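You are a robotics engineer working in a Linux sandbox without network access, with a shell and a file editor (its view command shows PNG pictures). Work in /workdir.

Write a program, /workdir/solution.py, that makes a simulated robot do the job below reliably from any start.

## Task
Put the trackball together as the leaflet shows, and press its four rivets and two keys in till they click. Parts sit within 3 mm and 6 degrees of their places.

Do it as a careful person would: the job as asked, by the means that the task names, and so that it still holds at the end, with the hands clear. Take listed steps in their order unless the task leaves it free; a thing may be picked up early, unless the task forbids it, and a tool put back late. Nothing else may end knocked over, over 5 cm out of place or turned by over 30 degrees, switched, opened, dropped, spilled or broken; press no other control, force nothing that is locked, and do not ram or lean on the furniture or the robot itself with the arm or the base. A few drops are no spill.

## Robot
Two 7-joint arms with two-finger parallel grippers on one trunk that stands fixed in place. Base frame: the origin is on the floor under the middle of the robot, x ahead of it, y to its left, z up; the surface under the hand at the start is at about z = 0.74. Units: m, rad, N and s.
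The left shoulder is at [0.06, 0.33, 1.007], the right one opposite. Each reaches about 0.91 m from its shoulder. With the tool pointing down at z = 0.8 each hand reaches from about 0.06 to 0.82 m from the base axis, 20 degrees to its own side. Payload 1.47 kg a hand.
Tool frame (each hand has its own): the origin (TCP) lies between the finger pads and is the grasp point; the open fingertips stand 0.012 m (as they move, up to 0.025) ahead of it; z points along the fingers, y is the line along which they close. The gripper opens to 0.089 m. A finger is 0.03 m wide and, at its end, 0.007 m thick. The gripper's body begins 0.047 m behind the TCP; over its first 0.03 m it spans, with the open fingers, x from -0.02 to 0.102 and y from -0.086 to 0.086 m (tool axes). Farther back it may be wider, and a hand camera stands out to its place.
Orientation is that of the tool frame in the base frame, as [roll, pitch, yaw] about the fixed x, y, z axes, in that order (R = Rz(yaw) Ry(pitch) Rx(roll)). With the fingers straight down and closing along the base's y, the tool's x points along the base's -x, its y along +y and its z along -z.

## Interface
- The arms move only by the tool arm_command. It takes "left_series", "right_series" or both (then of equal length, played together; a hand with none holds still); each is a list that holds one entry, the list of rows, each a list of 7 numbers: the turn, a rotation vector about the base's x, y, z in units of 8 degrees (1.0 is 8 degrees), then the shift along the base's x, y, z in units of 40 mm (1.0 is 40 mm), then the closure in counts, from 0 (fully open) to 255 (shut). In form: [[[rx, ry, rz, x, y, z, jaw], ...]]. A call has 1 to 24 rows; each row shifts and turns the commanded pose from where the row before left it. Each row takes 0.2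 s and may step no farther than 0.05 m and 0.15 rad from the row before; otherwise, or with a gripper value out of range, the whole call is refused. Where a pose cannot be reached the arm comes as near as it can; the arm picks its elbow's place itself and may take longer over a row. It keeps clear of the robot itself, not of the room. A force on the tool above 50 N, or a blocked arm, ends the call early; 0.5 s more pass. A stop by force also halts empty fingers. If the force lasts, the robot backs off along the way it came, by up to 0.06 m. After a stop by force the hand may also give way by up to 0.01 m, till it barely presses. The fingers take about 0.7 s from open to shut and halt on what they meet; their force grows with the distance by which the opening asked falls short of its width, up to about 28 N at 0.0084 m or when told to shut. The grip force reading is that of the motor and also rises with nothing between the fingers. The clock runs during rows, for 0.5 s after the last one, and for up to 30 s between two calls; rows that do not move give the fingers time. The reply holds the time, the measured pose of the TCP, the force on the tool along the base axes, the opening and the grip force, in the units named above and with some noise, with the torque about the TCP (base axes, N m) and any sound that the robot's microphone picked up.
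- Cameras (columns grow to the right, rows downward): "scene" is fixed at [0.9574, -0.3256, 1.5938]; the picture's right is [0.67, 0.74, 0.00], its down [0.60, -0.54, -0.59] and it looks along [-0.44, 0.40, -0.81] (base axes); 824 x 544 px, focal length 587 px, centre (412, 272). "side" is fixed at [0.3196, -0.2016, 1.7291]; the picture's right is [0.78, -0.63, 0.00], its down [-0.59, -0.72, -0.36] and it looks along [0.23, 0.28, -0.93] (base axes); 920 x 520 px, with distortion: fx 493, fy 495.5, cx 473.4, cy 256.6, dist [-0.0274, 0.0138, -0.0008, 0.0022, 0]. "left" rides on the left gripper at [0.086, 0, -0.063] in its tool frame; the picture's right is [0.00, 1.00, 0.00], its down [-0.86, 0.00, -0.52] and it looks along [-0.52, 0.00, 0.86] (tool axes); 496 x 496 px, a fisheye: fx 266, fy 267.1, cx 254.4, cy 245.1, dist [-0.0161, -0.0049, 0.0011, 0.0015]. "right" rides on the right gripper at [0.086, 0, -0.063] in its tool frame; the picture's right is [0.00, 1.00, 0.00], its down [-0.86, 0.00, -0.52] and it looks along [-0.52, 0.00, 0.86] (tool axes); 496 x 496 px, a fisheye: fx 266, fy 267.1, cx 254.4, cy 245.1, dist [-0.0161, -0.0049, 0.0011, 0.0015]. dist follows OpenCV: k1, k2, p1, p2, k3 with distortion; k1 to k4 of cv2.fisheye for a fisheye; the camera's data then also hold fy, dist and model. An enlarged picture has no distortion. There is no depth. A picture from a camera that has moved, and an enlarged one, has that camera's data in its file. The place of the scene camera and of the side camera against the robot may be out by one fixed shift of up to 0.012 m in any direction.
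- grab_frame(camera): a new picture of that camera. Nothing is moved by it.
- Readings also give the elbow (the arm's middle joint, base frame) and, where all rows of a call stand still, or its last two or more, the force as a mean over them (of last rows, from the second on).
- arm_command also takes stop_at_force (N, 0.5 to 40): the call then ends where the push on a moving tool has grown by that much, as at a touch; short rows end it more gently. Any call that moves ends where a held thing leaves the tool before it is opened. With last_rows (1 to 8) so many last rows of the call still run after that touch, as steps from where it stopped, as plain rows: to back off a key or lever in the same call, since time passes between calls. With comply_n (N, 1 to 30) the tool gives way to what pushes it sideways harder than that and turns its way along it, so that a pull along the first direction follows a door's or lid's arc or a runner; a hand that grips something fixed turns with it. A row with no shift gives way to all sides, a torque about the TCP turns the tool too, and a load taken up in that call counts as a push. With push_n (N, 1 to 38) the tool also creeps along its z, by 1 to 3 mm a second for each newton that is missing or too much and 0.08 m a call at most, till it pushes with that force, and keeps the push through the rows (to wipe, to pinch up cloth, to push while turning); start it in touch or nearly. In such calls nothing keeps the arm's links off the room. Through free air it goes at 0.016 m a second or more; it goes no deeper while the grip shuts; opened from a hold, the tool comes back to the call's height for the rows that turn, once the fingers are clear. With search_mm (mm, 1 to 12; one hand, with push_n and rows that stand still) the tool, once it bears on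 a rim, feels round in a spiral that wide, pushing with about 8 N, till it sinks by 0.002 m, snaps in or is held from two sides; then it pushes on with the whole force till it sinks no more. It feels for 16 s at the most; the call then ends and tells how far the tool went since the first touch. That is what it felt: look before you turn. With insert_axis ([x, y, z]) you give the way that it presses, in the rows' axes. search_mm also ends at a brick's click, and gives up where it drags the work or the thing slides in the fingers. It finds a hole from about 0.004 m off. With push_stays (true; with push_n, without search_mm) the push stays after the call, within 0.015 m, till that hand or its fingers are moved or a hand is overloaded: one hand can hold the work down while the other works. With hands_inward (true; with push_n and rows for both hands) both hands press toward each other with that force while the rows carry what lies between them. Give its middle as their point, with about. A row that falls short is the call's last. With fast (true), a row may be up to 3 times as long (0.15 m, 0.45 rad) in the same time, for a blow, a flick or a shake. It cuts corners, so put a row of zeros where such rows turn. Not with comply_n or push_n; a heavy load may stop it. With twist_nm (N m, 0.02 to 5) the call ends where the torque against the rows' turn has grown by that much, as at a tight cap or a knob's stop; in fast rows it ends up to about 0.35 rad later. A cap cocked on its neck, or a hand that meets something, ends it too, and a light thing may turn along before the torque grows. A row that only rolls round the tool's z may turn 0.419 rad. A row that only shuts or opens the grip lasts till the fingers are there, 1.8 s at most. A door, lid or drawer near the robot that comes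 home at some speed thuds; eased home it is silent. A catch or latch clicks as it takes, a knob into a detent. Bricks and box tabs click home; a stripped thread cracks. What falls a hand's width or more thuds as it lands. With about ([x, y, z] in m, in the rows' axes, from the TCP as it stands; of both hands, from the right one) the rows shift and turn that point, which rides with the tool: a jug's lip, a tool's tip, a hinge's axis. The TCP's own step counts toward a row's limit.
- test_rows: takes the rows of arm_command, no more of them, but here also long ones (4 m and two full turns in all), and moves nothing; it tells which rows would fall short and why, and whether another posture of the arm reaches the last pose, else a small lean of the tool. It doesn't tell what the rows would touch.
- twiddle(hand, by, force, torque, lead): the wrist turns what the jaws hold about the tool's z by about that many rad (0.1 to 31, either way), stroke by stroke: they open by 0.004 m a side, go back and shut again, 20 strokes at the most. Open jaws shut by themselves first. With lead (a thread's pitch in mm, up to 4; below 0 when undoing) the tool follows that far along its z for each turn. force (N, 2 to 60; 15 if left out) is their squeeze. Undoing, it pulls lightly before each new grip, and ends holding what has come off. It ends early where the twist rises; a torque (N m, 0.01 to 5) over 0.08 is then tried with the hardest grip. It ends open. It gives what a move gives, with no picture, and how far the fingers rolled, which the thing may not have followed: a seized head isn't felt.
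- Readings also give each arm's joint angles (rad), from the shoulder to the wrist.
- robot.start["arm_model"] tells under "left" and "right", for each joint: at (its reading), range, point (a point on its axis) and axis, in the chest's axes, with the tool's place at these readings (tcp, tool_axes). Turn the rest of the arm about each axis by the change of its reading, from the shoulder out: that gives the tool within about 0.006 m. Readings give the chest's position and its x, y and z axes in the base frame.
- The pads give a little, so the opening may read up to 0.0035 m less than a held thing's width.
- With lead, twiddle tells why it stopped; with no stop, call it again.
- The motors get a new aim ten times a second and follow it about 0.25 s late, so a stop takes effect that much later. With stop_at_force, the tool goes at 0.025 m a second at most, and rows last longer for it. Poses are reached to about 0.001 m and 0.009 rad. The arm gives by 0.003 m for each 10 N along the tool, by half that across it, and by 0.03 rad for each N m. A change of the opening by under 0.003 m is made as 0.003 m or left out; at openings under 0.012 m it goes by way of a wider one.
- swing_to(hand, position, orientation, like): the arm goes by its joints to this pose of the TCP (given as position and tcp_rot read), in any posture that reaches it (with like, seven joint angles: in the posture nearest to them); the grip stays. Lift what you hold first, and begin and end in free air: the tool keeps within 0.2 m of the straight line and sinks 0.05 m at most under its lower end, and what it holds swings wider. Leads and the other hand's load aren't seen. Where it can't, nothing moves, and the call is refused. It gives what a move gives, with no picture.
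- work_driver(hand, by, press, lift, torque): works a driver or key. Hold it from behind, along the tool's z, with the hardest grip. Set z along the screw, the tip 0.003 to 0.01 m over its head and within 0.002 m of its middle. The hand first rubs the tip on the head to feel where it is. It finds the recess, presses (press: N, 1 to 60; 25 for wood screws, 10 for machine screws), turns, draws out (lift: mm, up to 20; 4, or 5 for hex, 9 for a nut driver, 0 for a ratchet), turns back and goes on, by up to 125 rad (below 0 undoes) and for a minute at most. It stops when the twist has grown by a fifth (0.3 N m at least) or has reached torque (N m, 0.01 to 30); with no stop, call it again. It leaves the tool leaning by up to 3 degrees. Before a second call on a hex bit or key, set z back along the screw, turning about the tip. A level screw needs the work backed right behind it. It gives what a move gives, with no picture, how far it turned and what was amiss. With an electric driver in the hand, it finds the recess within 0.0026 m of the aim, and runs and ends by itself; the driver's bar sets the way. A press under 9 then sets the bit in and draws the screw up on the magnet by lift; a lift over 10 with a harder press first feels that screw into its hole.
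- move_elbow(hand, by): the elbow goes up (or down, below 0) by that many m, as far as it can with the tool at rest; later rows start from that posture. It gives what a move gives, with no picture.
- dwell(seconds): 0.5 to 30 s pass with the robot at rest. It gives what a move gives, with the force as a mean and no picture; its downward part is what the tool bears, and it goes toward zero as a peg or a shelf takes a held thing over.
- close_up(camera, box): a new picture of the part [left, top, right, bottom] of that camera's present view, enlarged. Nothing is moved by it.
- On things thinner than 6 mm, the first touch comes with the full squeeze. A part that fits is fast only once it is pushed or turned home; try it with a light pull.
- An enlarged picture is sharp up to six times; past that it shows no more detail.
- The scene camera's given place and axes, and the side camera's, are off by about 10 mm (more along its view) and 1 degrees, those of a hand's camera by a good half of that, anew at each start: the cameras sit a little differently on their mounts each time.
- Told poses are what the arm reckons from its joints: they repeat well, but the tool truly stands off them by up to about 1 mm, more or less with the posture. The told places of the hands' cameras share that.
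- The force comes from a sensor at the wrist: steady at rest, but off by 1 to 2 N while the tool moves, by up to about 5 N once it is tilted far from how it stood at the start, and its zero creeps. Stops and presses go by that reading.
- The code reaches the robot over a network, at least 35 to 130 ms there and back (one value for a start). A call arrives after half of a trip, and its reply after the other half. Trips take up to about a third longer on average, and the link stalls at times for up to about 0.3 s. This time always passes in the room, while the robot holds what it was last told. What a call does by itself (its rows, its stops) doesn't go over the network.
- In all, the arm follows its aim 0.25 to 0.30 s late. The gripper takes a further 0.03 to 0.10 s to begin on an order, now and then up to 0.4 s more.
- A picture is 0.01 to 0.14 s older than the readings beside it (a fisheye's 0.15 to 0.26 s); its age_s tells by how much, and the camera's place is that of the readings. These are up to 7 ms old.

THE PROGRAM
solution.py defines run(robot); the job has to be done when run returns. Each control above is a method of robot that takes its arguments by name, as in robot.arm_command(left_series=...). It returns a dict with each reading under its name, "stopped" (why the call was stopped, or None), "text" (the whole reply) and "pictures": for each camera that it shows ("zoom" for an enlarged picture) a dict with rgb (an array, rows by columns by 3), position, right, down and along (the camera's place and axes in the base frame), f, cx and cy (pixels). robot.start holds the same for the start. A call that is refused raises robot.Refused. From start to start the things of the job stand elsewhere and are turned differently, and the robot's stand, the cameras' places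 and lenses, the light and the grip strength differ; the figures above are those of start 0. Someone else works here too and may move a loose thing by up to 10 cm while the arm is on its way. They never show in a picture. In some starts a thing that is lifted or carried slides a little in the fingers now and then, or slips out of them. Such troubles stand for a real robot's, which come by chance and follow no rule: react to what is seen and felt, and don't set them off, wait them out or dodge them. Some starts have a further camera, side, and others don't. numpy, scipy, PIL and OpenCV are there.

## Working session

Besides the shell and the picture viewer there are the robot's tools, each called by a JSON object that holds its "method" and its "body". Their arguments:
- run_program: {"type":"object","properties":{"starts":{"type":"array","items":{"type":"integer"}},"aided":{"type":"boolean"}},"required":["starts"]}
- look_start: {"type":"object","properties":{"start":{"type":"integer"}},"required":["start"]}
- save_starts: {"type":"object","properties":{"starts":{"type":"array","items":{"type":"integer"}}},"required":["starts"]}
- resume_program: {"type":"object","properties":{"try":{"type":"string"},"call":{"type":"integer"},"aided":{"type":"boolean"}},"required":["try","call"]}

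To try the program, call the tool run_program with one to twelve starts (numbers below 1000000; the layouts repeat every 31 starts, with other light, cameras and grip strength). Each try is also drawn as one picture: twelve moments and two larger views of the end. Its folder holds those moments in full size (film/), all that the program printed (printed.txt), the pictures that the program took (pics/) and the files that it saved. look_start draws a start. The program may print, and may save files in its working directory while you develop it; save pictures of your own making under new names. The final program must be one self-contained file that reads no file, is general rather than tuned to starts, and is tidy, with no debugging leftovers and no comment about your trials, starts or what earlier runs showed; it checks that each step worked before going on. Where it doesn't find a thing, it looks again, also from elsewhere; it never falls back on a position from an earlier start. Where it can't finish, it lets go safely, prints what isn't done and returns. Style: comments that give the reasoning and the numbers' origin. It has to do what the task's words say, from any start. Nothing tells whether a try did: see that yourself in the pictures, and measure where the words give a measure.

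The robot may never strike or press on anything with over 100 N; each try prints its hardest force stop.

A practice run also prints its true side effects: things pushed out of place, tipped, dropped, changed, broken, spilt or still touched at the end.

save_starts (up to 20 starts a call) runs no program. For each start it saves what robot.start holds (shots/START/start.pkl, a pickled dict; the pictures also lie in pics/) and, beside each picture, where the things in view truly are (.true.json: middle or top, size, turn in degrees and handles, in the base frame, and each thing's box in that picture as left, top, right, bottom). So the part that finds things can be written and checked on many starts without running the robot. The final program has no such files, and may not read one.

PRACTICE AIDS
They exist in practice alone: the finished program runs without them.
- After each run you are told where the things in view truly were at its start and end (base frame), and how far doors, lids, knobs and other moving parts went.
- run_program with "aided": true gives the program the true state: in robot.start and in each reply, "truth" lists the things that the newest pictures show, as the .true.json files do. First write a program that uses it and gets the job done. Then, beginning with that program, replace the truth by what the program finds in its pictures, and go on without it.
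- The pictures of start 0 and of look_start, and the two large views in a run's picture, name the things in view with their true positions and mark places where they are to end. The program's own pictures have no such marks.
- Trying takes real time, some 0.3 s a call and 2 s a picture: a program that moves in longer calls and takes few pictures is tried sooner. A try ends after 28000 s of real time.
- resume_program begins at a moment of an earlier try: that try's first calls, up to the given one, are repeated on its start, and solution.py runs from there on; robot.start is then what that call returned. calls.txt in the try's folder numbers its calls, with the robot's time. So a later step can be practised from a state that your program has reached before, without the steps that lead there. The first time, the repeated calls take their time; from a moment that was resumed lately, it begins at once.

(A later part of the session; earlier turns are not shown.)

```bash
cd /workdir && cat src/k_cell.py src/m_work.py
```

```text
# ----------------------------------------------------------------------------------------------
# The cell: both hands, what is known to lie where, and the ways to get about and look.
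# ----------------------------------------------------------------------------------------------

TABLE_MIDDLE, TABLE_HALF = np.array([-15.0, 0, 5]), (260, 500)      # where loose parts may lie


class Cell:
    def __init__(self, robot):
        readings = dict(robot.start)
        self.hands = [Hand(robot, side, readings) for side in ("left", "right")]
        self.things, self.parked = [], []
        self.searches = 0                         # each new search looks from somewhat elsewhere

    def parts(self, name):
        return [thing for thing in self.things if thing.kind is KINDS[name]]

    def loose(self):
        return [thing for thing in self.things if thing.kind and thing.seat is None]

    def others(self, part):
        return [thing for thing in self.things if thing is not part]

    def clear_way(self, hand, start, end):
        """Whether the hand, with what it holds, stays 20 mm off everything as the joints go from start to end."""
        tools = hand.base @ hand.arm.forward(np.linspace(start, end, 25))[0]
        balls = np.vstack([body_balls(np.array([hand.gap]))[0], [(0, 0, 10, 25 + hand.gap / 2)]])
        if hand.load:
            balls = np.vstack([balls, np.pad(apply(inv(hand.grip), hand.load.solid.hull), ((0, 0), (0, 1)))])
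        return (distance_to(self.others(hand.load), apply(tools, balls[:, :3]), 100) - balls[:, 3]).min() > 20

    def fly(self, hand, T, posture):
        """Straight up to cruising height, then by the joints to T, with the other hand out of the way."""
        for other in self.hands:
            if other is not hand:
                self.park(other)
        self.parked = [other for other in self.hands if other is not hand]
        self.travel(hand, T, posture)

    def travel(self, hand, T, posture):
        if self.things and raised(hand.tool)[2, 3] > hand.tool[2, 3] + 5:
            hand.move(raised(hand.tool))
        if self.clear_way(hand, hand.joints, posture):
            with contextlib.suppress(Refusal):
                return hand.swing(posture, T)
        # The way leads over postures with the arm drawn in and the tool high above the table.
        for end in (hand.joints, posture):
            hand.swing(np.r_[end[0] + end[2] / 2, -0.1, 0, 1.8, 0, 1.4, end[6]])
        hand.swing(posture, T)

    def park(self, hand):
        if hand not in self.parked:
            T = hand.base @ shift(300, 430 * hand.sign, 1050) @ turn(Z, 180 + 60 * hand.sign) @ turn(X, 180)
            self.travel(hand, T, hand.postures(T)[0])
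            self.parked.append(hand)

    def view_from(self, hand, eye, aim, heading, points, tile):
        """A view of the points with the camera at the eye, or as near to it as the arm reaches."""
        toward = unit(apply(hand.base, hand.arm.shoulder) - eye) * (1, 1, 0)
        for back, aside in itertools.product(range(0, 400, 25), (0, 25)):
            T = viewpoint(eye + back * toward, aim, heading + aside)
            postures = hand.postures(T) if hand.spare_reach(T) > 15 else []
            if len(postures):
                self.fly(hand, T, postures[0])
                hand.settle(0.8)
                return hand.look(points, tile)
        raise Trouble(f"the {hand.side} camera cannot be brought to look there")

    def find_housing(self):
        """Sets up the kit's frame. Until then that is the base's, in which the board's top is at 750."""
        hand = self.hands[0]
        turns = np.array([shift(z=750) @ turn(Z, a) for a in range(0, 360, 4)])
        for x, y in ((640, 0), (640, 200), (640, -200), (480, 0)):
            view = self.view_from(hand, np.array([x - 170, y / 2 + 80, 1140]), (x, y, 750), 215, square((x, y, 750), 200), 0.95)
            T = search(HOUSING, turns, [view], np.array([x, y, 768.0]), 170, 1.5, tinted=False)[0][0]
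            T = fit(HOUSING, T, [view], (6, 4, 3, 2, 1.5))
            if support(HOUSING, T, view, 1.0)[0] > 0.55:
                for hand in self.hands:
                    hand.base = inv(pose(T[:3, 3]) @ turn(Z, np.degrees(np.arctan2(T[1, 0], T[0, 0]))))
                self.things = [Thing(solid, np.eye(4)) for solid in (HOUSING, BOARD, FIXTURES)]
                return
        raise Trouble("the housing was not found")

    def variation(self):
        """By how many mm a panorama's viewpoints, or degrees those round a place, are moved aside this time."""
        return (0, 45, -45, 22, -22)[self.searches % 5]

    def panorama(self, hand):
        """Views of the hand's half of the table, the housing included, from four sides."""
        side, views = np.array([1, hand.sign, 1]), []
        area = side * [(x, y, 0) for x in (-235, 225) for y in (-90, 440)]
        for eye, aim, heading in (((-240, 170, 360), (-60, 170, 0), 155), ((-70, 380, 350), (-20, 150, 0), 80),
                                  ((60, 190, 390), (-20, 160, 0), 5), ((-60, -30, 350), (-20, 110, 0), -40)):
            eye = side * eye + self.variation() * unit(np.cross(side * aim - side * eye, Z))
            views.append(self.view_from(hand, eye, side * aim, hand.sign * heading, area, 0.75))
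        return views

    def calibrate(self, hand, views):
        """Finds how the hand's camera truly sits and where this arm has the housing, from the housing's
        look in the views, and corrects the views."""
        seen = []
        for view in views:
            turns = np.array([turn(Z, a) for a in (-2, 0, 2)])
            T = search(HOUSING, turns, [view], 18 * Z, 30, 1.0, tinted=False)[0][0]
            T = fit(HOUSING, T, [view], (5, 4, 3, 2, 1.5, 1, 0.7, 0.7))
            if support(HOUSING, T, view, 0.5)[0] > 0.5:
                seen.append((view.told, inv(view.T) @ T))
        if len(seen) < 3:
            raise Trouble(f"the {hand.side} camera could not be calibrated")

        def misfit(x):
            # A view places the housing to 0.3 mm and 0.002 rad; the board is level; the mount is off by some 6 mm.
            base, mount = nudge(hand.base, x[:6]), nudge(np.eye(4), x[6:])
            gaps = [gap_between(np.eye(4), base @ told @ mount @ housing) for told, housing in seen]
            return np.r_[np.ravel(gaps / np.repeat([0.3, 0.002], 3)), x[3:5] / 0.002, x[6:] / np.repeat([6, 0.012], 3)]

        x = least_squares(misfit, np.zeros(12), x_scale="jac").x
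        before, hand.base, hand.mount = hand.base, nudge(hand.base, x[:6]), nudge(np.eye(4), x[6:])
        for view in views:
            view.T = hand.base @ view.told @ hand.mount
            view.screens = [(solid, hand.base @ inv(before) @ T) for solid, T in view.screens]

    def survey(self):
        """Calibrates both hands and finds everything on the table."""
        if not self.things:
            self.find_housing()
        views = []
        for hand in self.hands:
            own = self.panorama(hand)
            self.calibrate(hand, own)
            hand.gain = np.median([balance(view) for view in own], 0)
            views += own
        self.things += find_tray(views) + find_leaflet(views)
        self.take_stock(views, TABLE_MIDDLE, TABLE_HALF)

    def take_stock(self, views, centre, half):
        """Forgets the loose parts within `half` of the centre that the views do not clearly show where
        they were, and looks there for all that are missing."""
        for part in self.loose():
            screens = screens_of(self.others(part))
            showing = [view for view in views if view.shows(square(part.middle, 8), screens).all()]
            if showing and (np.abs(part.middle - centre)[:2] < half).all():
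                if match(part.solid, part.T, showing, screens) < max(0.8 * part.quality, SURE):
                    self.things.remove(part)
        for kind in KINDS.values():
            if len(self.parts(kind.name)) < kind.count:
                self.things += find(kind, kind.count - len(self.parts(kind.name)), views, self.things, centre, half)

    def views_round(self, hand, place, half, headings):
        """Views of all within `half` mm of the place, from about 25 degrees off the vertical."""
        return [self.view_from(hand, place + half * turn(Z, heading)[:3, :3] @ (1, 0, 2.2), place, heading, square(place, half), 2)
                for heading in hand.sign * np.array(headings)]

    def look_round(self, place):
        """Takes stock within 130 mm of the place, which is farther than anyone else moves a part, and of
        the whole table if a part is still missing or doubtful."""
        place = np.clip(place, TABLE_MIDDLE - (*TABLE_HALF, 0), TABLE_MIDDLE + (*TABLE_HALF, 0))
        hand = min(self.hands, key=lambda hand: norm(apply(hand.base, hand.arm.shoulder) - place))
        self.take_stock(self.views_round(hand, place, 130, self.variation() + np.array([120, 35, -50, -140])), place, (130, 130))
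        if sum(thing.quality > SURE for thing in self.things if thing.kind) < len(STEPS):
            self.take_stock([view for hand in self.hands for view in self.panorama(hand)], TABLE_MIDDLE, TABLE_HALF)
        self.searches += 1


# ----------------------------------------------------------------------------------------------
# The work: taking a part, laying it down another way, putting it in and pressing it home.
# ----------------------------------------------------------------------------------------------

HOVER = 38.0                                      # over its seat, every part clears all that is in the housing
GUARD_N, TOUCH_N = 6.0, 4.0                       # well above the 1 to 2 N by which a moving tool's reading errs
FINE = (2.5, 2, 1.5, 1, 0.7, 0.5)                 # how far (mm) a close fit looks for edges, round by round
PUSH_FITS = ("rivet", "key")


class Assembly(Cell):
    def lower(self, hand, T):
        """Down to T: quickly while the fingertips are over the tallest thing, the ball, then feeling its way."""
        over = raised(T, 115 if hand.load else 80)
        if T[2, 3] < over[2, 3] < hand.tool[2, 3] and hand.move(over)["stopped"]:
            raise Trouble("the hand was stopped on its way down")
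        if hand.move(T, speed=25, stop_at_force=GUARD_N)["stopped"] and norm(hand.tool[:3, 3] - T[:3, 3]) > 2:
            raise Trouble("the hand met something on its way down")

    def take(self, part, hold):
        """Looks at the part from close by, and picks it up if it still lies there."""
        hand, back = hold.hand, hold.tool @ shift(z=-BACK_OFF)
        self.fly(hand, raised(back), hold.posture)
        hand.set_opening(hold.width + PLAY)
        self.lower(hand, back)
        hand.settle()
        view, screens = hand.look(apply(part.T, part.solid.hull), 1.0), screens_of(self.others(part))
        T = fit(part.solid, part.T, [view], FINE[:5], screens, (part.T, firmness(0.5, 1.5)))
        off = norm(apply(T, part.solid.hull) - apply(part.T, part.solid.hull), axis=1).max()
        if off > 3.5 or match(part.solid, T, [view], screens) < max(0.7 * part.quality, PLAUSIBLE):
            self.things.remove(part)
            raise Trouble(f"the {part.kind.name} is not where it was")
        aim = T @ inv(part.T) @ hold.tool
        self.lower(hand, aim)
        hand.set_opening(0)
        hand.load, hand.grip, hand.width = part, hold.grip @ inv(aim) @ hand.tool, hold.width
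        self.check_load(hand)
        hand.move(shift(z=20) @ hand.tool, speed=50)
        hand.move(raised(hand.tool))
        self.check_load(hand)

    def check_load(self, hand, roughly=False):
        """The opening may read 3.5 mm under the width of what is held."""
        if hand.gap < 1.2 or not (roughly or hand.width - 4 < hand.gap < hand.width + 3):
            raise Trouble(f"the {hand.load.kind.name} is not rightly in the fingers")

    def measure_grip(self, hand, view):
        """Finds the part between the pads. These square it up, but it may have slid or swivelled on them."""
        solid, tool, expected = hand.load.solid, hand.tool, hand.held
        axes, pivot = np.kron(np.eye(2), tool[:3, :3]), tool @ shift(z=tip_of(hand.gap) - 4)
        aside = unit(np.cross(tool[:3, 1], expected[:3, 3] - view.eye))
        results = []
        for slide, swivel in itertools.product((0, -3, 3, -6, 6, -9, 9), (0, -12, 12)):
            T = pose(slide * aside) @ pivot @ turn(Y, swivel) @ inv(pivot) @ expected
            T = fit(solid, T, [view], FINE, (), (T, axes @ firmness(0.7 + abs(slide) / 3, (0.5, 5, 0.5)) @ axes.T))
            results.append((match(solid, T, [view], ()) - 0.004 * abs(slide) - 0.002 * abs(swivel), T))
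        quality, T = max(results, key=lambda result: result[0])
        if quality < PLAUSIBLE:
            raise Trouble(f"the {hand.load.kind.name} cannot be made out in the fingers")
        hand.grip = inv(T) @ tool

    def register(self, view, screens=()):
        """The shift that brings the housing, or its cover once that is on, to where this view shows it.
        It cancels what the arm and its camera are off by in this posture."""
        base = next((cover for cover in self.parts("cover") if cover.seat is not None), self.things[0])
        screens = solids(thing for thing in self.others(base) if thing.kind and thing is not self.load()) + list(screens)
        prior = firmness(0.7, 0.05) if base.solid is HOUSING else firmness((1.5, 1.5, 0.5), (0.1, 0.1, 0.5))
        return fit(base.solid, base.T, [view], FINE, screens, (base.T, prior)) @ inv(base.T)

    def load(self):
        return self.hands[0].load or self.hands[1].load

    def let_go(self, hand, away):
        """Opens the jaws just enough, and draws back by the step `away`."""
        hand.set_opening(max(hand.width, hand.gap) + PLAY)
        hand.load = None
        hand.move(pose(away) @ hand.tool, speed=40)

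    def lay_down(self, hold):
        """Lets the part go once it, or a finger, touches down."""
        hand, part = hold.hand, hold.hand.load
        self.fly(hand, raised(hold.tool), hold.posture)
        self.check_load(hand, roughly=True)
        self.lower(hand, shift(z=20) @ hold.tool)
        hand.move(shift(z=-0.7) @ hold.tool, speed=15, stop_at_force=TOUCH_N)
        self.check_load(hand, roughly=True)
        self.let_go(hand, -30 * hand.tool[:3, 2])
        part.T = hold.pose

    def put_in(self, hold, seat):
        """Sets the held part into its seat. It is let go only once it is down; else it is lifted and aimed anew."""
        hand, part, over_seat = hold.hand, hold.hand.load, False
        for _ in range(4):
            if not over_seat:
                self.fly(hand, raised(hold.tool), hold.posture)
            self.lower(hand, shift(z=HOVER + seat[2, 3] - hold.pose[2, 3]) @ hold.tool)
            self.check_load(hand)
            hand.settle()
            view = hand.look(np.vstack([apply(hand.held, part.solid.hull), square(seat[:3, 3], 30)]), 1.0)
            self.measure_grip(hand, view)
            tool = hold.pose @ hand.grip
            over_seat = hold.room.clearance(tool[None], np.array([hand.width + PLAY]))[0] > 0 and hand.spare_reach(tool) > 3
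            if over_seat and self.feel_in(hand, self.register(view, [(part.solid, hand.held)]) @ tool):
                self.let_go(hand, 20 * Z)
                part.T = seat
                return
            if not over_seat:
                grips = Grips([(hand.grip, hand.width, 0)])
                holds = choose(grips, seat_site([hand], hold.room, grips, part.kind, seat))
                if not holds:
                    break
                hold = holds[0]
        raise Trouble(f"the {part.kind.name} would not go in as it was held")

    def feel_in(self, hand, target):
        """Lowers the tool to the target, and tells whether it got there. If not, it rises again."""
        over = shift(z=hand.tool[2, 3] - target[2, 3] - 4) @ target
        hand.move(over, speed=25, stop_at_force=GUARD_N)
        hand.move(target, speed=15, stop_at_force=TOUCH_N)
        self.check_load(hand)
        if 1.5 < hand.tool[2, 3] - target[2, 3] < 15:
            # It bears on the rim of its seat, whose play is no more than the arm's steps of half a millimetre.
            hand.play([[0] * 6 + [hand.closure]] * 2, push_n=8, search_mm=3, insert_axis=(-hand.base[2, :3]).tolist())
            self.check_load(hand)
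        down = hand.tool[2, 3] - target[2, 3] < 1.5
        if not down:
            hand.move(shift(z=over[2, 3] - hand.tool[2, 3]) @ hand.tool, speed=40)
        return down

    def press(self, part, force):
        """Presses a rivet or key straight down with the shut fingertips, and returns what was heard."""
        top = pose(apply(part.T, part.solid.hull[:, 2].max() * Z))
        # A leaning tool presses with the edge of its tips.
        grips = Grips([(turn(Y, 180 + pitch) @ shift(15 * np.sign(pitch), 0, -tip_of(0.0)), 0.0, abs(pitch) / 10)
                       for pitch in range(-50, 51, 10)])
        holds = choose(grips, Site(self.hands, Room(self.others(part), top[:3, 3]), grips, top @ np.array(SPINS), False))
        if not holds:
            raise Trouble(f"the {part.kind.name} cannot be reached to press it")
        hand, tool = holds[0].hand, holds[0].tool
        self.fly(hand, raised(tool), holds[0].posture)
        hand.set_opening(0)
        self.lower(hand, shift(z=6) @ tool)
        hand.sounds.clear()
        # The arm gives by 0.3 mm for each newton, so the stroke is aimed that far, and 6 mm more, below the top.
        hand.move(shift(z=-6 - 0.3 * force) @ tool, speed=8, stop_at_force=force)
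        hand.move(shift(z=25) @ hand.tool, speed=40)
        return list(hand.sounds)
```

```bash
cd /workdir && cat src/n_job.py src/p_run.py dev.py lib.py mk.py build.py show.sh
```

```text
# ----------------------------------------------------------------------------------------------
# The job: the leaflet's steps in their order, each checked, and tried again if it did not work.
# ----------------------------------------------------------------------------------------------

TRIES = 12                                        # moves toward one step, before the job is given up
PRESSES_N = (22, 30, 38)                          # push fits take 6 to 30 N; the gentlest press comes first
# All rivets go in before the first is pressed, so that the cover can still shift to line up its holes.
TASKS = [(verb, step) for name in dict(STEPS) for verb in ("put in", "press")[:1 + (name in PUSH_FITS)]
         for step in range(len(STEPS)) if STEPS[step][0] == name]


def off_seat(part, seat):
    """How far the part is from its seat: sideways and upward (mm), and in degrees."""
    step = part.T[:3, 3] - seat[:3, 3]
    if len(part.kind.twins) <= 2:
        return norm(step[:2]), step[2], min(np.degrees(norm(gap_between(part.T @ twin, seat)[3:])) for twin in part.kind.twins)
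    axis = 2 if part.solid is RIVET else 0
    return norm(step[:2]), step[2], angle((part.T @ part.kind.twins)[:, :3, axis], seat[:3, axis]).min()


def sits(part, seat):
    """Whether the part is in its seat by well under the 3 mm and 6 degrees that are allowed. A rivet or
    key that is yet to be pressed stands proud, and may lean in its hole."""
    aside, up, turned = off_seat(part, seat)
    if part.kind.name in PUSH_FITS:
        return aside < 2.5 and -2 < up < 5 and turned < 10
    return aside < 2.2 and abs(up) < 1.8 and (turned < 4.5 or part.solid is BALL)


def on_housing(thing):
    return np.abs(thing.middle[:2]).max() < 75


class Job(Assembly):
    def __init__(self, robot):
        super().__init__(robot)
        self.placed, self.pressed = {}, set()     # the parts that sit, by their steps; the steps pressed home
        self.heard = {}                           # by steps, the sounds since the part was put in
        self.last_pick, self.failed_grips = None, []
        self.focus = np.zeros(3)                  # where the work is, and so where to look if it goes wrong

    def left_to_do(self):
        return [(verb, step) for verb, step in TASKS if step not in (self.pressed if verb == "press" else self.placed)]

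    def seat(self, step):
        """Rivets and keys go into the cover as it lies, within its play on the posts."""
        name, seat = STEPS[step]
        if name not in PUSH_FITS:
            return seat
        cover = self.parts("cover")[0].T
        return shift(*cover[:2, 3]) @ turn(Z, np.degrees(np.arctan2(cover[1, 0], cover[0, 0]))) @ seat

    def grips_for(self, name):
        """The kind's grips, those like one that has failed made dearer."""
        grips = copy.copy(grips_of(name))
        for failed in [T for kind, T in self.failed_grips if kind == name]:
            grips.cost = grips.cost + 1.5 * np.exp(-norm((grips.T - failed)[:, :3] * (1, 1, 1, 0.1), axis=(1, 2)))
        return grips

    def source(self, part, grips, slant=0):
        return lying_site(self.hands, Room(self.others(part), part.middle), grips, part, slant)

    def pick(self, part, hold):
        self.last_pick, self.focus = (part, hold), part.middle
        self.take(part, hold)

    def shift_part(self, part, holds):
        self.pick(part, holds[0])
        self.lay_down(holds[1])

    def place(self, step):
        """One move toward the step: it puts a part in, or lays it down better, or clears another away."""
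        name, seat = STEPS[step][0], self.seat(step)
        loose = [part for part in self.parts(name) if part.seat is None]
        for part in loose:
            if sits(part, seat):
                part.seat, self.placed[step] = seat, part
                return
        if self.clear_away(sorted((thing for thing in self.loose() if on_housing(thing) and thing not in loose),
                                  key=lambda thing: -thing.middle[2])):
            return
        if not loose:
            raise Trouble(f"no {name} is to be seen")
        grips, plans = self.grips_for(name), []
        for part in loose:
            if not plans or norm(part.middle[:2]) < 130 or norm(plans[-1][0].middle[:2]) < 130:
                goal = seat_site(self.hands, Room(self.others(part), seat[:3, 3]), grips, part.kind, seat)
            source = self.source(part, grips)
            plans.append((part, source, goal, choose(grips, source, goal)))
        direct = [(part, holds) for part, _, _, holds in plans if holds]
        if not direct:
            return self.rearrange(plans, grips)
        # A part that lies in the housing or on the cover is in the way of the others.
        part, (here, there) = min(direct, key=lambda plan: plan[1][0].cost + plan[1][1].cost - 20 * on_housing(plan[0]))
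        self.pick(part, here)
        there.hand.sounds.clear()
        self.put_in(there, seat)
        part.seat, self.placed[step] = seat, part
        self.heard[step] = list(there.hand.sounds)
        self.audit(there.hand)

    def rearrange(self, plans, grips):
        for slant, (part, source, goal, _) in itertools.product((0, 1, -1), plans):
            source = self.source(part, grips, slant) if slant else source
            holds = choose(grips, source) and plan_rest(self.hands, grips, part, self.others(part), source, goal)
            if holds:
                return self.shift_part(part, holds)
        stuck = plans[0][0]
        apart = {thing: norm(thing.middle - stuck.middle) - thing.kind.size for thing in self.loose() if thing is not stuck}
        if not self.clear_away(sorted((thing for thing in apart if apart[thing] < 90), key=apart.get)):
            self.focus = stuck.middle
            self.things.remove(stuck)
            raise Trouble(f"the {stuck.kind.name} cannot be gripped where it seems to lie")

    def clear_away(self, parts):
        """Lays the first of the parts that can be gripped down elsewhere, and tells whether there was one."""
        for part in parts:
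            grips = self.grips_for(part.kind.name)
            holds = plan_rest(self.hands, grips, part, self.others(part), self.source(part, grips), None)
            if holds:
                self.shift_part(part, holds)
                return True
        return False

    def audit(self, hand):
        """Looks at the housing from three sides, and checks that all that has been put in, as far as it
        shows, sits in its place. What does not counts as loose again, and so does the ball over it."""
        self.focus = np.zeros(3)
        views = self.views_round(hand, 30 * Z, 95, (135, 35, -75))
        cover = [part for part in self.placed.values() if part.solid is COVER]
        for part in cover:
            part.T = fit(COVER, part.T, views, (5, 4, 3) + FINE[:4], screens_of(self.others(part)))
        for view in views:
            view.T = inv(self.register(view)) @ view.T
        wrong = []
        for step, part in list(self.placed.items()):
            if cover and part.kind.name not in PUSH_FITS + ("cover",):
                continue
            seat, screens = self.seat(step), screens_of(self.others(part))
            part.T = fit(part.solid, part.T, views, (3,) + FINE[:5], screens, (part.T, firmness(2, 4)))
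            part.quality = match(part.solid, part.T, views, screens)
            if part.quality < PLAUSIBLE or not sits(part, seat):
                wrong.append(step)
        if wrong:
            names = ", ".join(STEPS[step][0] for step in wrong)
            for step in [step for step in self.placed if step in wrong or step > min(wrong) and STEPS[step][0] == "ball"]:
                self.placed.pop(step).seat = None
                self.pressed.discard(step)
            raise Trouble(f"not in its place: {names}")

    def press_home(self, step, tried):
        part = self.placed[step]
        if tried:
            self.audit(self.hands[tried % 2])
        self.heard[step] = self.heard.get(step, []) + self.press(part, PRESSES_N[min(tried, len(PRESSES_N) - 1)])
        if not any(word in sound for sound in self.heard[step] for word in ("snap", "click")):
            raise Trouble(f"the {part.kind.name} did not click")
        self.pressed.add(step)

    def free_hands(self):
        """Puts what a hand still holds back where it was taken from, or failing that straight down."""
        for hand in [hand for hand in self.hands if hand.load]:
            self.things.remove(hand.load)
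            hold = self.last_pick[1]
            with contextlib.suppress(Trouble):
                if hand.gap > 1.2 and norm(hand.tool[:3, 3] - hold.tool[:3, 3]) > 5:
                    self.lay_down(hold)
            self.focus = apply(hand.tool, 20 * Z)
            if hand.load:
                if hand.gap > 1.2:
                    hand.move(raised(hand.tool, TABLE_Z), speed=25, stop_at_force=TOUCH_N)
                self.let_go(hand, 20 * Z)

    def recover(self):
        if self.last_pick:
            self.failed_grips.append((self.last_pick[0].kind.name, self.last_pick[1].grip))
        self.free_hands()
        self.look_round(self.focus)

    def assemble(self):
        tries, amiss = dict.fromkeys(TASKS, 0), False
        while self.left_to_do() and tries[self.left_to_do()[0]] < TRIES:
            verb, step = task = self.left_to_do()[0]
            tries[task] += 1
            try:
                if amiss:
                    self.recover()
                amiss, self.last_pick = False, None
                if verb == "press":
                    self.press_home(step, tries[task] - 1)
                else:
                    self.place(step)
                if not self.left_to_do():
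                    self.audit(self.hands[0])
            except Trouble as trouble:
                print(f"Step {step + 1}, {verb} the {STEPS[step][0]}: {trouble}.")
                amiss = True


def run(robot):
    job = Job(robot)
    while job.searches < 3:
        try:
            job.survey()
        except Trouble as trouble:
            print(f"Looking over the table: {trouble}.")
            job.searches += 1
        else:
            job.assemble()
            break
    with contextlib.suppress(Trouble):
        job.free_hands()
    for hand in job.hands:
        with contextlib.suppress(Trouble):
            job.park(hand)
    left = [f"{verb} the {STEPS[step][0]} (step {step + 1})" for verb, step in job.left_to_do()]
    print(f"Not done: {'; '.join(left)}." if left else "The trackball is together, and its rivets and keys have clicked.")
# development helpers, appended to the sources
import pickle,time
np.set_printoptions(precision=2,suppress=True,linewidth=170)
def pack(v): return dict(rgb=v.rgb,T=v.T,told=v.told,f=v.f,cx=v.middle[0]+.5,cy=v.middle[1]+.5,gain=v.gain,screens=[(2*abs(s.prisms[0].T[1,3])-7,T) for s,T in v.screens[:1]])
def unpack(d):
    v=View(d,d['T'],d['gain'],[(finger_solid(round(g*2)/2),T) for g,T in d['screens']]); v.told=d['told']; return v
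def overlay(v,items,size=None,crop=None):
    im=(255*(v.rgb/255.)**.75).astype('u1'); k=1; o=np.zeros(2)
    if crop is not None:
        u=v.project(crop[0]); r=crop[1]*v.f/norm(crop[0]-v.eye); k=size/(2*r); o=u-r
        im=cv2.warpAffine(im,np.array([[k,0,-o[0]*k],[0,k,-o[1]*k]]),(size,size),flags=cv2.INTER_CUBIC)
    elif size: k=size/im.shape[1]; o=np.full(2,-.5+.5/k); im=cv2.resize(im,None,fx=k,fy=k,interpolation=cv2.INTER_AREA)
    for j,(s,T) in enumerate(items):
        P=apply(T,s.outline(apply(inv(T),v.eye))[0])
        for u in (v.project(P)-o)*k:
            if abs(u).max()<5000: cv2.circle(im,tuple(np.round(u*16).astype(int)),11,[(255,0,255),(0,255,255),(255,60,0)][j%3],-1,cv2.LINE_AA,4)
    return im
def sheet(ims,out,cols):
    ims=list(ims)
    while len(ims)%cols: ims.append(ims[0]*0)
    cv2.imwrite(out,np.vstack([np.hstack(ims[i:i+cols]) for i in range(0,len(ims),cols)])[...,::-1])
def resumed(robot,run):
    D=pickle.load(open(f'/workdir/runs/{run}/log.pkl','rb')); now=dict(robot.start)
    class Rb:
        start=D['start']
        def __getattr__(s,k): return getattr(robot,k)
    c=Job(Rb()); c.hands[0].readings.update({k:v for k,v in now.items() if k!='pictures'})
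    for h,(b,m) in zip(c.hands,D['cal']): h.base,h.mount=b,m
    c.views=[unpack(d) for d in D['views']]
    for v in c.views: balance(v)
    c.things=[Thing(solid,np.eye(4)) for solid in (HOUSING,BOARD,FIXTURES)]+find_tray(c.views)+find_leaflet(c.views)
    c.hands[0].gain,c.hands[1].gain=c.views[0].gain,c.views[-1].gain
    return c

IMS=[]
def jpack(v):
    d=pack(v); d['rgb']=cv2.imencode('.jpg',v.rgb,[1,97,cv2.IMWRITE_JPEG_SAMPLING_FACTOR,cv2.IMWRITE_JPEG_SAMPLING_FACTOR_444])[1]; return d
def junpack(d):
    d=dict(d); d['rgb']=cv2.imdecode(d['rgb'],1); return unpack(d)
def state_of(c):
    return dict(things=[(t.kind.name if t.kind else SOLIDS.index(t.solid),t.T,t.quality,t.seat) for t in c.things],done={k:c.things.index(t) for k,t in c.placed.items()},
        hands=[(h.base,h.mount,h.gain,h.closure,h in c.parked) for h in c.hands],failed=list(c.failed_grips),pressed=set(c.pressed),heard=dict(c.heard),
        loads=[(c.things.index(h.load) if h.load in c.things else None,h.grip,h.width) for h in c.hands],readings=dict(c.hands[0].readings,arm_model=None,pictures=None,text=None))
def record(tag,c,**d):
    with open('rec.pkl','ab') as f: pickle.dump(dict(tag=tag,call=CALLS[0],state=state_of(c),**d),f)
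def trace():
    """wraps the sources with prints, pictures and records"""
    import resource
    play,look=Hand.play,Hand.look
    def r1(a): return np.round(a,1).tolist()
    def play2(h,rows,**o):
        r=play(h,rows,**o)
        if r['stopped'] or 'search_mm' in o:
            st=(r['stopped'] or '').split('): ')[-1]; st='FORCE' if 'changed by as much' in st else st[:70]
            print(f"    [{CALLS[0]}]",'search' if 'search_mm' in o else o.get('stop_at_force',''),st,'tip',r1(apply(h.tool,tip_of(h.gap)*Z)),'gap',round(h.gap,1))
        return r
    Hand.play=play2
    def wrap(name,after,before=None):
        f=getattr(Job,name)
        def g(c,*a,**k):
            pre=before(c,*a) if before else None
            try: r=f(c,*a,**k)
            except Trouble as e: r=e
            after(c,r,pre,*a)
            if isinstance(r,Trouble): raise r
            return r
        setattr(Job,name,g)
    def shot(v,items):
        im=overlay(v,items,300); im=cv2.copyMakeBorder(im[:300],0,max(300-len(im),0),0,0,0); n=N[0]; N[0]+=1
        cv2.putText(im,str(n),(3,18),0,.6,(0,255,0),2)
        if n%20==0: IMS.clear()
        IMS.append(im); sheet(IMS,f'steps{n//20}.jpg',5); return n
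    N=[0]; LAST=[]
    def look2(h,*a):
        h.last=look(h,*a); LAST.append(h.last); del LAST[:-4]; return h.last
    Hand.look=look2
    def grip_after(c,r,pre,h,v):
        record('grip',c,view=jpack(v),side=h.side,pre=pre)
        print('  held',r1(gap_between(inv(pre),inv(h.grip))*[1,1,1,57,57,57]),round(match(h.load.solid,h.held,[v],()),2),'pic',shot(v,[(h.load.solid,h.held)]))
    wrap('measure_grip',grip_after,lambda c,h,v:h.grip.copy())
    def took(c,r,pre,part,hold):
        h=hold.hand; T=fit(part.solid,part.T,[h.last],FINE[:5],screens_of(c.others(part)),(part.T,firmness(0.5,1.5)))
        record('take',c,view=jpack(h.last),side=h.side,part=(part.kind.name,part.T),tool=hold.tool)
        print('  took',part.kind.name,r1(part.middle),h.side,round(hold.width,1),'gap',round(h.gap,1),'lean',round(angle(hold.tool[:3,2],-Z)),'cost',round(hold.cost,1),'match',round(match(part.solid,T,[h.last],screens_of(c.others(part))),2),'of',round(part.quality,2),'off',r1(T[:3,3]-part.T[:3,3]),'pic',shot(h.last,[(part.solid,T)]),r or '')
    wrap('take',took)
    def audited(c,r,pre,h):
        record('audit',c,views=[jpack(v) for v in LAST[-3:]],pre=pre[1]); cov=8 in pre[0]
        print('  audit',' '.join(f"{k}:{p.quality:.2f}/{o[0]:.1f},{o[1]:.1f},{o[2]:.0f}" for k,p in pre[0].items() if not(cov and k<8) for o in [off_seat(p,c.seat(k))]),'pic',shot(LAST[-2],[(p.solid,p.T) for k,p in pre[0].items() if not(cov and k<8)]))
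    wrap('audit',audited,lambda c,h:(dict(c.placed),state_of(c)))
    def announce(c,step,*a):
        print('==',step,STEPS[step][0],*a,'t',round(c.hands[0].readings['time_s']),'call',CALLS[0],'cpu',round(time.process_time()),'MB',resource.getrusage(0).ru_maxrss//1024,flush=True); record('step',c,step=step)
    wrap('place',lambda *a:0,announce); wrap('press_home',lambda *a:0,announce)
    call0=Hand.call
    def call(h,*a,**k):
        try: r=call0(h,*a,**k)
        except Refusal as e: print('    REFUSED',str(e)[:200]); raise
        finally: CALLS[0]+=1
        if r.get('heard'): print(f'    [{CALLS[0]}] HEARD',r['heard'],'tip',r1(apply(h.tool,tip_of(h.gap)*Z)))
        return r
    Hand.call=call
    wrap('feel_in',lambda c,r,pre,h,target: print('  feel',r,'off',r1((h.tool-target)[:3,3]),'part at',r1(h.held[:3,3]),'lean',round(angle(target[:3,2],-Z))))
    wrap('lay_down',lambda c,r,pre,hold: print('  laid down',r1(hold.pose[:3,3]),'lean',round(angle(hold.tool[:3,2],-Z)),r or ''))
    def stocked(c,r,pre,views,centre,half):
        print('  stock',len(views),'gone',[t.kind.name for t in pre[0] if t not in c.things],'new',' '.join(f"{t.kind.name[:3]}{t.middle.round().astype(int).tolist()}{t.quality:.2f}/{angle(t.T[:3,2],Z):.0f}".replace(' ','') for t in c.things if t not in pre[0]),flush=True)
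        record('stock',c,views=[jpack(v) for v in views],pre=pre[1],centre=centre,half=half)
    wrap('take_stock',stocked,lambda c,*a:(list(c.things),state_of(c)))
CALLS=[0]
SOLIDS=[HOUSING,BOARD,FIXTURES,TRAY,LEAFLET]
def load_state(c,S):
    c.things=[]
    for k,T,q,seat in S['things']:
        t=Thing(KINDS[k].solid,T,KINDS[k],q) if k in KINDS else Thing(SOLIDS[k],T); t.seat=seat; c.things.append(t)
    c.placed={k:c.things[i] for k,i in S['done'].items()}; c.failed_grips=S['failed']; c.pressed=S['pressed']; c.heard=S['heard']
    for h,(b,m,g,cl,p),(i,grip,w) in zip(c.hands,S['hands'],S['loads']): h.base,h.mount,h.gain,h.closure,h.load,h.grip,h.width=b,m,g,cl,(None if i is None else c.things[i]),grip,w
    c.parked=[h for h,x in zip(c.hands,S['hands']) if x[4]]
def records(run):
    with open(f'/workdir/runs/{run}/rec.pkl','rb') as f:
        while True:
            try: yield pickle.load(f)
            except EOFError: return
import build,pickle,sys,time
exec(build.source()+open('/workdir/dev.py').read())
class FakeRobot:
    class Refused(Exception): pass
    def __init__(s,n): s.start=pickle.load(open(f'/workdir/shots/{n}/start.pkl','rb'))
def job_at(S,n=1):
    c=Job(FakeRobot(n)); load_state(c,S); c.hands[0].readings.update({k:v for k,v in S['readings'].items() if v is not None}); return c
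exec(open('/workdir/data.py').read())
def job_of(s,views=False):
    D=pickle.load(open(RUNS[s],'rb'))
    class Rb: start=D['start']; Refused=FakeRobot.Refused
    c=Job(Rb())
    for h,(b,m) in zip(c.hands,D['cal']): h.base,h.mount=b,m
    c.things=[Thing(x,np.eye(4)) for x in (HOUSING,BOARD,FIXTURES)]+[Thing(x,T) for x,T in zip((TRAY,LEAFLET),pickle.load(open(f'/workdir/v/furn{s}.pkl','rb')))]
    c.things+=[Thing(KINDS[k].solid,KINDS[k].squared(T),KINDS[k],.7) for k,T in pickle.load(open(f'/workdir/v/found{s}.pkl','rb'))]
    if views:
        c.views=[unpack(d) for d in D['views']]
        for v in c.views: balance(v)
    return c
# python3 mk.py extra.py  -> solution.py = sources + dev helpers + extra
import sys,build
open('/workdir/solution.py','w').write(build.source()+'\n'+open('/workdir/dev.py').read()+'\n'+open(sys.argv[1]).read())
import glob,sys
def source(skip=()): return ''.join(open(f).read() for f in sorted(glob.glob('/workdir/src/*.py')) if not any(k in f for k in skip))
if __name__=='__main__': open('/workdir/solution.py','w').write(source())
#!/bin/bash
# compact view of a run's prints
grep -v "^  frame" runs/$1/printed.txt | sed "s/the force on the tool changed by as much as w/FORCE/; s/(left hand): //; s/(right hand): //; s/'insert_axis': \[[^]]*\]//; s/'stop_at_force'/F/; s/  */ /g; s/\(\.[0-9][0-9]\)[0-9]*/\1/g" | cut -c1-${2:-170}
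```

```bash
cd /workdir && ls runs/026_start32 && wc -l runs/026_start*/printed.txt && head -150 runs/026_start32/printed.txt | cut -c1-200
```

```text
calls.txt
film
film.png
pics
printed.txt
rec.pkl
solution.py
steps0.jpg
steps1.jpg
steps2.jpg
   146 runs/026_start31/printed.txt
   177 runs/026_start32/printed.txt
   122 runs/026_start33/printed.txt
   213 runs/026_start34/printed.txt
   195 runs/026_start35/printed.txt
   148 runs/026_start36/printed.txt
   211 runs/026_start37/printed.txt
   202 runs/026_start38/printed.txt
   193 runs/026_start39/printed.txt
   272 runs/026_start40/printed.txt
   300 runs/026_start41/printed.txt
   232 runs/026_start42/printed.txt
  2411 total
  stock 8 gone [] new bal[-121,-65,29]0.83/0 cov[47,-307,17]0.90/0 swi[102,3,10]0.76/1 swi[-69,309,9]0.70/1 enc[-145,240,10]0.72/7 enc[153,258,0]0.68/8 sen[113,42,17]0.78/0 sen[118,-36,16]0.78/0 riv[-
== 0 encoder t 56 call 76 cpu 37 MB 264
  took encoder [-144.7, 240.4, 9.9] left 41.1 gap 40.7 lean 7 cost 1.7 match 0.82 of 0.72 off [0.2, 1.4, 0.2] pic 0 
  held [-1.1, 0.1, -0.3, -0.0, -0.1, -0.0] 0.86 pic 1
  feel True off [0.2, -0.3, 0.5] part at [37.3, -3.8, 24.0] lean 15
  audit 0:0.82/0.5,-0.1,0 pic 2
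== 1 encoder t 145 call 110 cpu 42 MB 264
  took encoder [153.1, 257.8, 0.2] left 41.1 gap 40.7 lean 17 cost 2.5 match 0.83 of 0.68 off [0.0, 0.7, 0.1] pic 3 
  held [-1.4, 0.5, -0.5, 0.1, -0.0, 0.2] 0.84 pic 4
  feel True off [-0.1, -0.2, 0.0] part at [8.0, 25.2, 23.7] lean 0
  audit 0:0.81/0.5,-0.1,0 1:0.82/0.5,0.1,0 pic 5
== 2 idler t 189 call 139 cpu 45 MB 264
  took idler [-63.1, 100.9, 7.8] left 34.2 gap 34.0 lean 0 cost 2.0 match 0.71 of 0.72 off [0.2, 0.8, -0.5] pic 6 
  held [0.0, 0.8, 0.2, 0.0, -0.0, -0.1] 0.86 pic 7
  feel True off [0.3, -0.5, 0.1] part at [-13.0, -24.8, 23.6] lean 0
  audit 0:0.82/0.5,-0.1,0 1:0.82/0.5,0.1,0 2:0.82/0.5,-0.1,0 pic 8
== 3 sensor t 235 call 168 cpu 49 MB 264
    [180] HEARD thud tip [130.1, -36.7, 151.0]
    [180]  the held thing left the tool; the commanded pose is now the measured o tip [130.1, -36.7, 151.0] gap 0.0
  took sensor [118.1, -36.0, 16.4] right 22.0 gap 0.0 lean 15 cost 2.2 match 0.93 of 0.78 off [0.3, 0.2, -0.3] pic 9 the sensor is not rightly in the fingers
Step 4, put in the sensor: the sensor is not rightly in the fingers.
  stock 4 gone [] new sen[174,-38,-2]0.71/74
== 3 sensor t 281 call 194 cpu 57 MB 506
  took sensor [113.4, 42.1, 16.8] left 5.6 gap 6.0 lean 15 cost 3.0 match 0.85 of 0.78 off [-0.2, 0.4, -0.3] pic 10 
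    REFUSED the left hand's swing_to was refused: it found no way there; nothing moved
  held [-1.1, 0.2, -0.4, -0.7, -1.3, 0.3] 0.73 pic 11
    [216] 4.0 FORCE tip [57.8, -19.5, 39.9] gap 6.0
    [217] search  tip [55.3, -19.9, 37.3] gap 6.0
  feel False off [-3.6, -0.4, 24.3] part at [51.6, -27.4, 49.8] lean 14
  held [-1.1, 0.0, -0.9, -0.3, -0.6, 0.2] 0.65 pic 12
    [223] 4.0 FORCE tip [56.8, -18.3, 37.6] gap 6.0
    [224] search it sank and bears again, or is held from two sides; the commanded pose tip [55.8, -19.0, 31.4] gap 6.0
  feel True off [-0.8, 0.0, -3.1] part at [54.7, -27.5, 22.5] lean 13
  audit 0:0.79/0.2,0.0,2 1:0.82/0.5,0.1,0 2:0.83/0.6,-0.0,0 3:0.76/0.8,-0.4,1 pic 13
== 4 sensor t 372 call 236 cpu 64 MB 552
  took sensor [173.6, -38.3, -2.4] left 22.0 gap 22.0 lean 29 cost 4.0 match 0.86 of 0.71 off [-0.1, 1.1, -0.7] pic 14 
    REFUSED the left hand's swing_to was refused: it found no way there; nothing moved
  held [-2.1, 0.6, 0.0, 0.1, 5.6, -0.2] 0.68 pic 15
Step 5, put in the sensor: the sensor would not go in as it was held.
    REFUSED the left hand's swing_to was refused: it found no way there; nothing moved
    [261] 6.0 the held thing left the tool; the commanded pose is now the measured o tip [168.0, -37.6, 81.5] gap 0.0
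  laid down [174.1, -38.3, -0.5] lean 29 the hand met something on its way down
  stock 4 gone [] new sen[121,-35,8]0.71/94
== 4 sensor t 444 call 280 cpu 68 MB 552
  took sensor [120.8, -34.6, 7.6] right 22.0 gap 22.0 lean 11 cost 3.7 match 0.89 of 0.71 off [0.3, 0.7, -0.6] pic 16 
    [294] 4.0 FORCE tip [-144.7, 28.7, 6.9] gap 22.0
  laid down [-145.0, 29.1, 5.0] lean 15 
== 4 sensor t 492 call 296 cpu 87 MB 552
  took sensor [-145.0, 29.1, 7.0] left 22.0 gap 22.0 lean 30 cost 6.7 match 0.9 of 0.71 off [-0.6, -0.2, 0.4] pic 17 
    REFUSED the left hand's swing_to was refused: it found no way there; nothing moved
    REFUSED the left hand's swing_to was refused: it found no way there; nothing moved
  laid down [-143.6, 29.6, 16.0] lean 60 the left hand's swing_to was refused: it found no way there; nothing moved
Step 5, put in the sensor: the left hand's swing_to was refused: it found no way there; nothing moved.
    [317] 4.0 FORCE tip [-144.6, 32.4, 9.4] gap 22.0
  laid down [-145.0, 29.1, 5.0] lean 30 
  stock 4 gone [] new sen[-145,29,7]0.74/91
== 4 sensor t 564 call 332 cpu 104 MB 552
  took sensor [-145.1, 28.9, 7.2] left 22.0 gap 22.0 lean 31 cost 12.1 match 0.92 of 0.74 off [0.5, 0.3, -0.3] pic 18 
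    REFUSED the left hand's swing_to was refused: it found no way there; nothing moved
    REFUSED the left hand's swing_to was refused: it found no way there; nothing moved
  laid down [-143.8, 29.3, 16.0] lean 60 the left hand's swing_to was refused: it found no way there; nothing moved
Step 5, put in the sensor: the left hand's swing_to was refused: it found no way there; nothing moved.
  laid down [-145.1, 28.8, 5.2] lean 31 
  stock 4 gone [] new sen[-145,29,7]0.75/91
== 4 sensor t 638 call 368 cpu 117 MB 552
  took sensor [-145.3, 29.0, 7.4] left 22.0 gap 22.0 lean 31 cost 9.1 match 0.92 of 0.75 off [0.6, 0.1, -0.4] pic 19 
    REFUSED the left hand's swing_to was refused: it found no way there; nothing moved
    REFUSED the left hand's swing_to was refused: it found no way there; nothing moved
  laid down [-143.8, 29.3, 16.0] lean 60 the left hand's swing_to was refused: it found no way there; nothing moved
Step 5, put in the sensor: the left hand's swing_to was refused: it found no way there; nothing moved.
  laid down [-145.3, 28.9, 5.4] lean 31 
  stock 4 gone [] new sen[-145,28,7]0.74/91
== 4 sensor t 701 call 402 cpu 130 MB 552
  took sensor [-145.2, 27.6, 7.2] left 22.0 gap 22.0 lean 31 cost 10.3 match 0.91 of 0.74 off [0.9, 0.2, -0.2] pic 20 
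    REFUSED the left hand's swing_to was refused: it found no way there; nothing moved
    REFUSED the left hand's swing_to was refused: it found no way there; nothing moved
  laid down [-143.8, 29.3, 16.0] lean 60 the left hand's swing_to was refused: it found no way there; nothing moved
Step 5, put in the sensor: the left hand's swing_to was refused: it found no way there; nothing moved.
    [421] 4.0 FORCE tip [-145.8, 30.4, 8.3] gap 22.0
  laid down [-145.2, 27.5, 5.2] lean 31 
  stock 4 gone [] new sen[-146,26,7]0.74/91
== 4 sensor t 768 call 436 cpu 145 MB 552
  took sensor [-146.4, 25.9, 6.9] left 22.0 gap 22.0 lean 1 cost 2.1 match 0.87 of 0.74 off [0.2, 0.8, -0.0] pic 21 
    [450] 4.0 FORCE tip [-128.5, 39.6, 5.5] gap 22.0
  laid down [-144.2, 30.4, 5.0] lean 0 
== 4 sensor t 813 call 452 cpu 163 MB 552
  took sensor [-144.2, 30.4, 7.0] left 22.0 gap 22.0 lean 60 cost 9.2 match 0.77 of 0.74 off [-0.5, -0.2, -0.7] pic 22 
  laid down [-144.0, 31.0, 16.0] lean 30 
== 4 sensor t 856 call 470 cpu 174 MB 552
  took sensor [-145.4, 29.6, 16.0] left 22.0 gap 22.0 lean 0 cost 1.9 match 0.82 of 0.74 off [0.1, -0.3, -0.2] pic 23 
  held [-0.2, -1.0, -0.2, 0.6, -0.1, -0.1] 0.82 pic 24
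    [488] 4.0 FORCE tip [-16.4, 52.0, 34.3] gap 22.0
    [489] search it sank and bears again, or is held from two sides; the commanded pose tip [-15.5, 55.2, 27.8] gap 22.0
  feel True off [0.1, 3.7, -0.9] part at [-14.3, 47.3, 22.9] lean 1
  audit 0:0.80/0.3,0.0,2 1:0.79/0.1,0.1,2 2:0.82/0.5,-0.1,0 3:0.75/0.8,-0.5,1 4:0.73/0.6,-0.1,1 pic 25
== 5 switch t 916 call 502 cpu 178 MB 552
  took switch [-69.0, 309.3, 9.2] left 12 gap 12.0 lean 1 cost 1.6 match 0.83 of 0.7 off [1.2, 0.7, 0.6] pic 26 
  held [-1.4, 0.4, -0.3, 0.0, -1.7, 0.0] 0.72 pic 27
    [520] 4.0 FORCE tip [-52.6, -22.9, 33.9] gap 12.0
    [521] search it sank and bears again, or is held from two sides; the commanded pose tip [-51.2, -24.5, 27.9] gap 12.0
  feel True off [0.9, -1.1, -0.7] part at [-50.2, -30.7, 29.2] lean 1
  audit 0:0.79/0.3,0.0,2 1:0.79/0.1,0.1,2 2:0.82/0.5,-0.1,0 3:0.75/0.8,-0.5,1 4:0.74/0.7,-0.3,2 5:0.77/0.6,-0.2,2 pic 28
== 6 switch t 970 call 533 cpu 184 MB 552
  took switch [102.1, 2.9, 10.3] left 12 gap 11.2 lean 16 cost 2.4 match 0.84 of 0.76 off [-0.2, 0.6, -0.2] pic 29 
    [544] HEARD thud tip [107.3, 2.4, 150.0]
Step 7, put in the switch: the left arm was stopped: stopped (left hand): the held thing left the tool; the commanded pose is now the measured one.
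  stock 4 gone [] new swi[111,39,7]0.74/90
== 6 switch t 1014 call 561 cpu 186 MB 552
  took switch [110.9, 38.8, 6.5] left 20 gap 20.0 lean 15 cost 2.7 match 0.86 of 0.74 off [-0.5, 0.9, -0.3] pic 30 
    [576] 4.0 FORCE tip [-143.4, 32.4, 8.9] gap 20.0
  laid down [-143.3, 36.3, 6.0] lean 15 
== 6 switch t 1062 call 578 cpu 203 MB 552
  took switch [-143.3, 36.3, 6.0] right 20 gap 20.0 lean 45 cost 5.0 match 0.89 of 0.74 off [0.5, -1.3, -0.5] pic 31 
  held [0.5, -1.5, 0.7, 0.1, -1.8, -0.2] 0.6 pic 32
Step 7, put in the switch: the switch would not go in as it was held.
    [600] 4.0 FORCE tip [-143.1, 35.6, 12.7] gap 20.0
  laid down [-143.3, 36.3, 6.0] lean 45 
  stock 4 gone [] new swi[-143,35,6]0.72/89
== 6 switch t 1127 call 616 cpu 206 MB 552
  took switch [-143.4, 35.2, 6.2] right 20 gap 20.0 lean 29 cost 3.9 match 0.86 of 0.72 off [-0.0, 0.1, -0.2] pic 33 
    REFUSED the right hand's swing_to was refused: it found no way there; nothing moved
    REFUSED the right hand's swing_to was refused: it found no way there; nothing moved
Step 7, put in the switch: the right hand's swing_to was refused: it found no way there; nothing moved.
  laid down [-143.4, 35.2, 6.2] lean 29 
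  stock 4 gone [] new swi[-144,35,6]0.74/90
== 6 switch t 1195 call 654 cpu 208 MB 552
  took switch [-143.9, 35.3, 6.4] right 20 gap 20.0 lean 45 cost 5.7 match 0.88 of 0.74 off [0.6, 0.5, -0.1] pic 34 
  held [0.8, -0.6, 0.7, -0.1, -1.9, 0.1] 0.62 pic 35
Step 7, put in the switch: the switch would not go in as it was held.
  laid down [-143.9, 35.3, 6.4] lean 45 
  stock 4 gone [] new swi[-144,35,6]0.74/89
== 6 switch t 1259 call 691 cpu 211 MB 552
  took switch [-143.8, 34.8, 6.4] right 20 gap 20.0 lean 29 cost 4.0 match 0.86 of 0.74 off [0.5, -0.0, -0.3] pic 36 
    REFUSED the right hand's swing_to was refused: it found no way there; nothing moved
    REFUSED the right hand's swing_to was refused: it found no way there; nothing moved
Step 7, put in the switch: the right hand's swing_to was refused: it found no way there; nothing moved.
    [711] 4.0 FORCE tip [-143.1, 33.8, 12.2] gap 20.0
  laid down [-143.8, 34.8, 6.4] lean 29 
  stock 4 gone [] new swi[-144,35,6]0.73/90
== 6 switch t 1329 call 729 cpu 213 MB 552
  took switch [-143.7, 35.0, 6.2] right 20 gap 20.0 lean 45 cost 6.4 match 0.88 of 0.73 off [0.6, 0.4, -0.2] pic 37 
  held [1.0, -1.1, 1.1, -0.0, -2.7, -0.1] 0.59 pic 38
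Step 7, put in the switch: the switch would not go in as it was held.
    [750] 4.0 FORCE tip [-143.7, 34.0, 12.7] gap 20.0
  laid down [-143.7, 35.0, 6.2] lean 45 
  stock 4 gone [] new swi[-143,35,6]0.74/89
== 6 switch t 1393 call 766 cpu 216 MB 552
  took switch [-143.3, 34.8, 6.3] right 20 gap 20.0 lean 44 cost 7.1 match 0.87 of 0.74 off [-0.3, 0.1, -0.3] pic 39 
  held [2.2, -1.3, 1.0, 0.1, 3.6, -0.1] 0.59 pic 40
Step 7, put in the switch: the switch would not go in as it was held.
```

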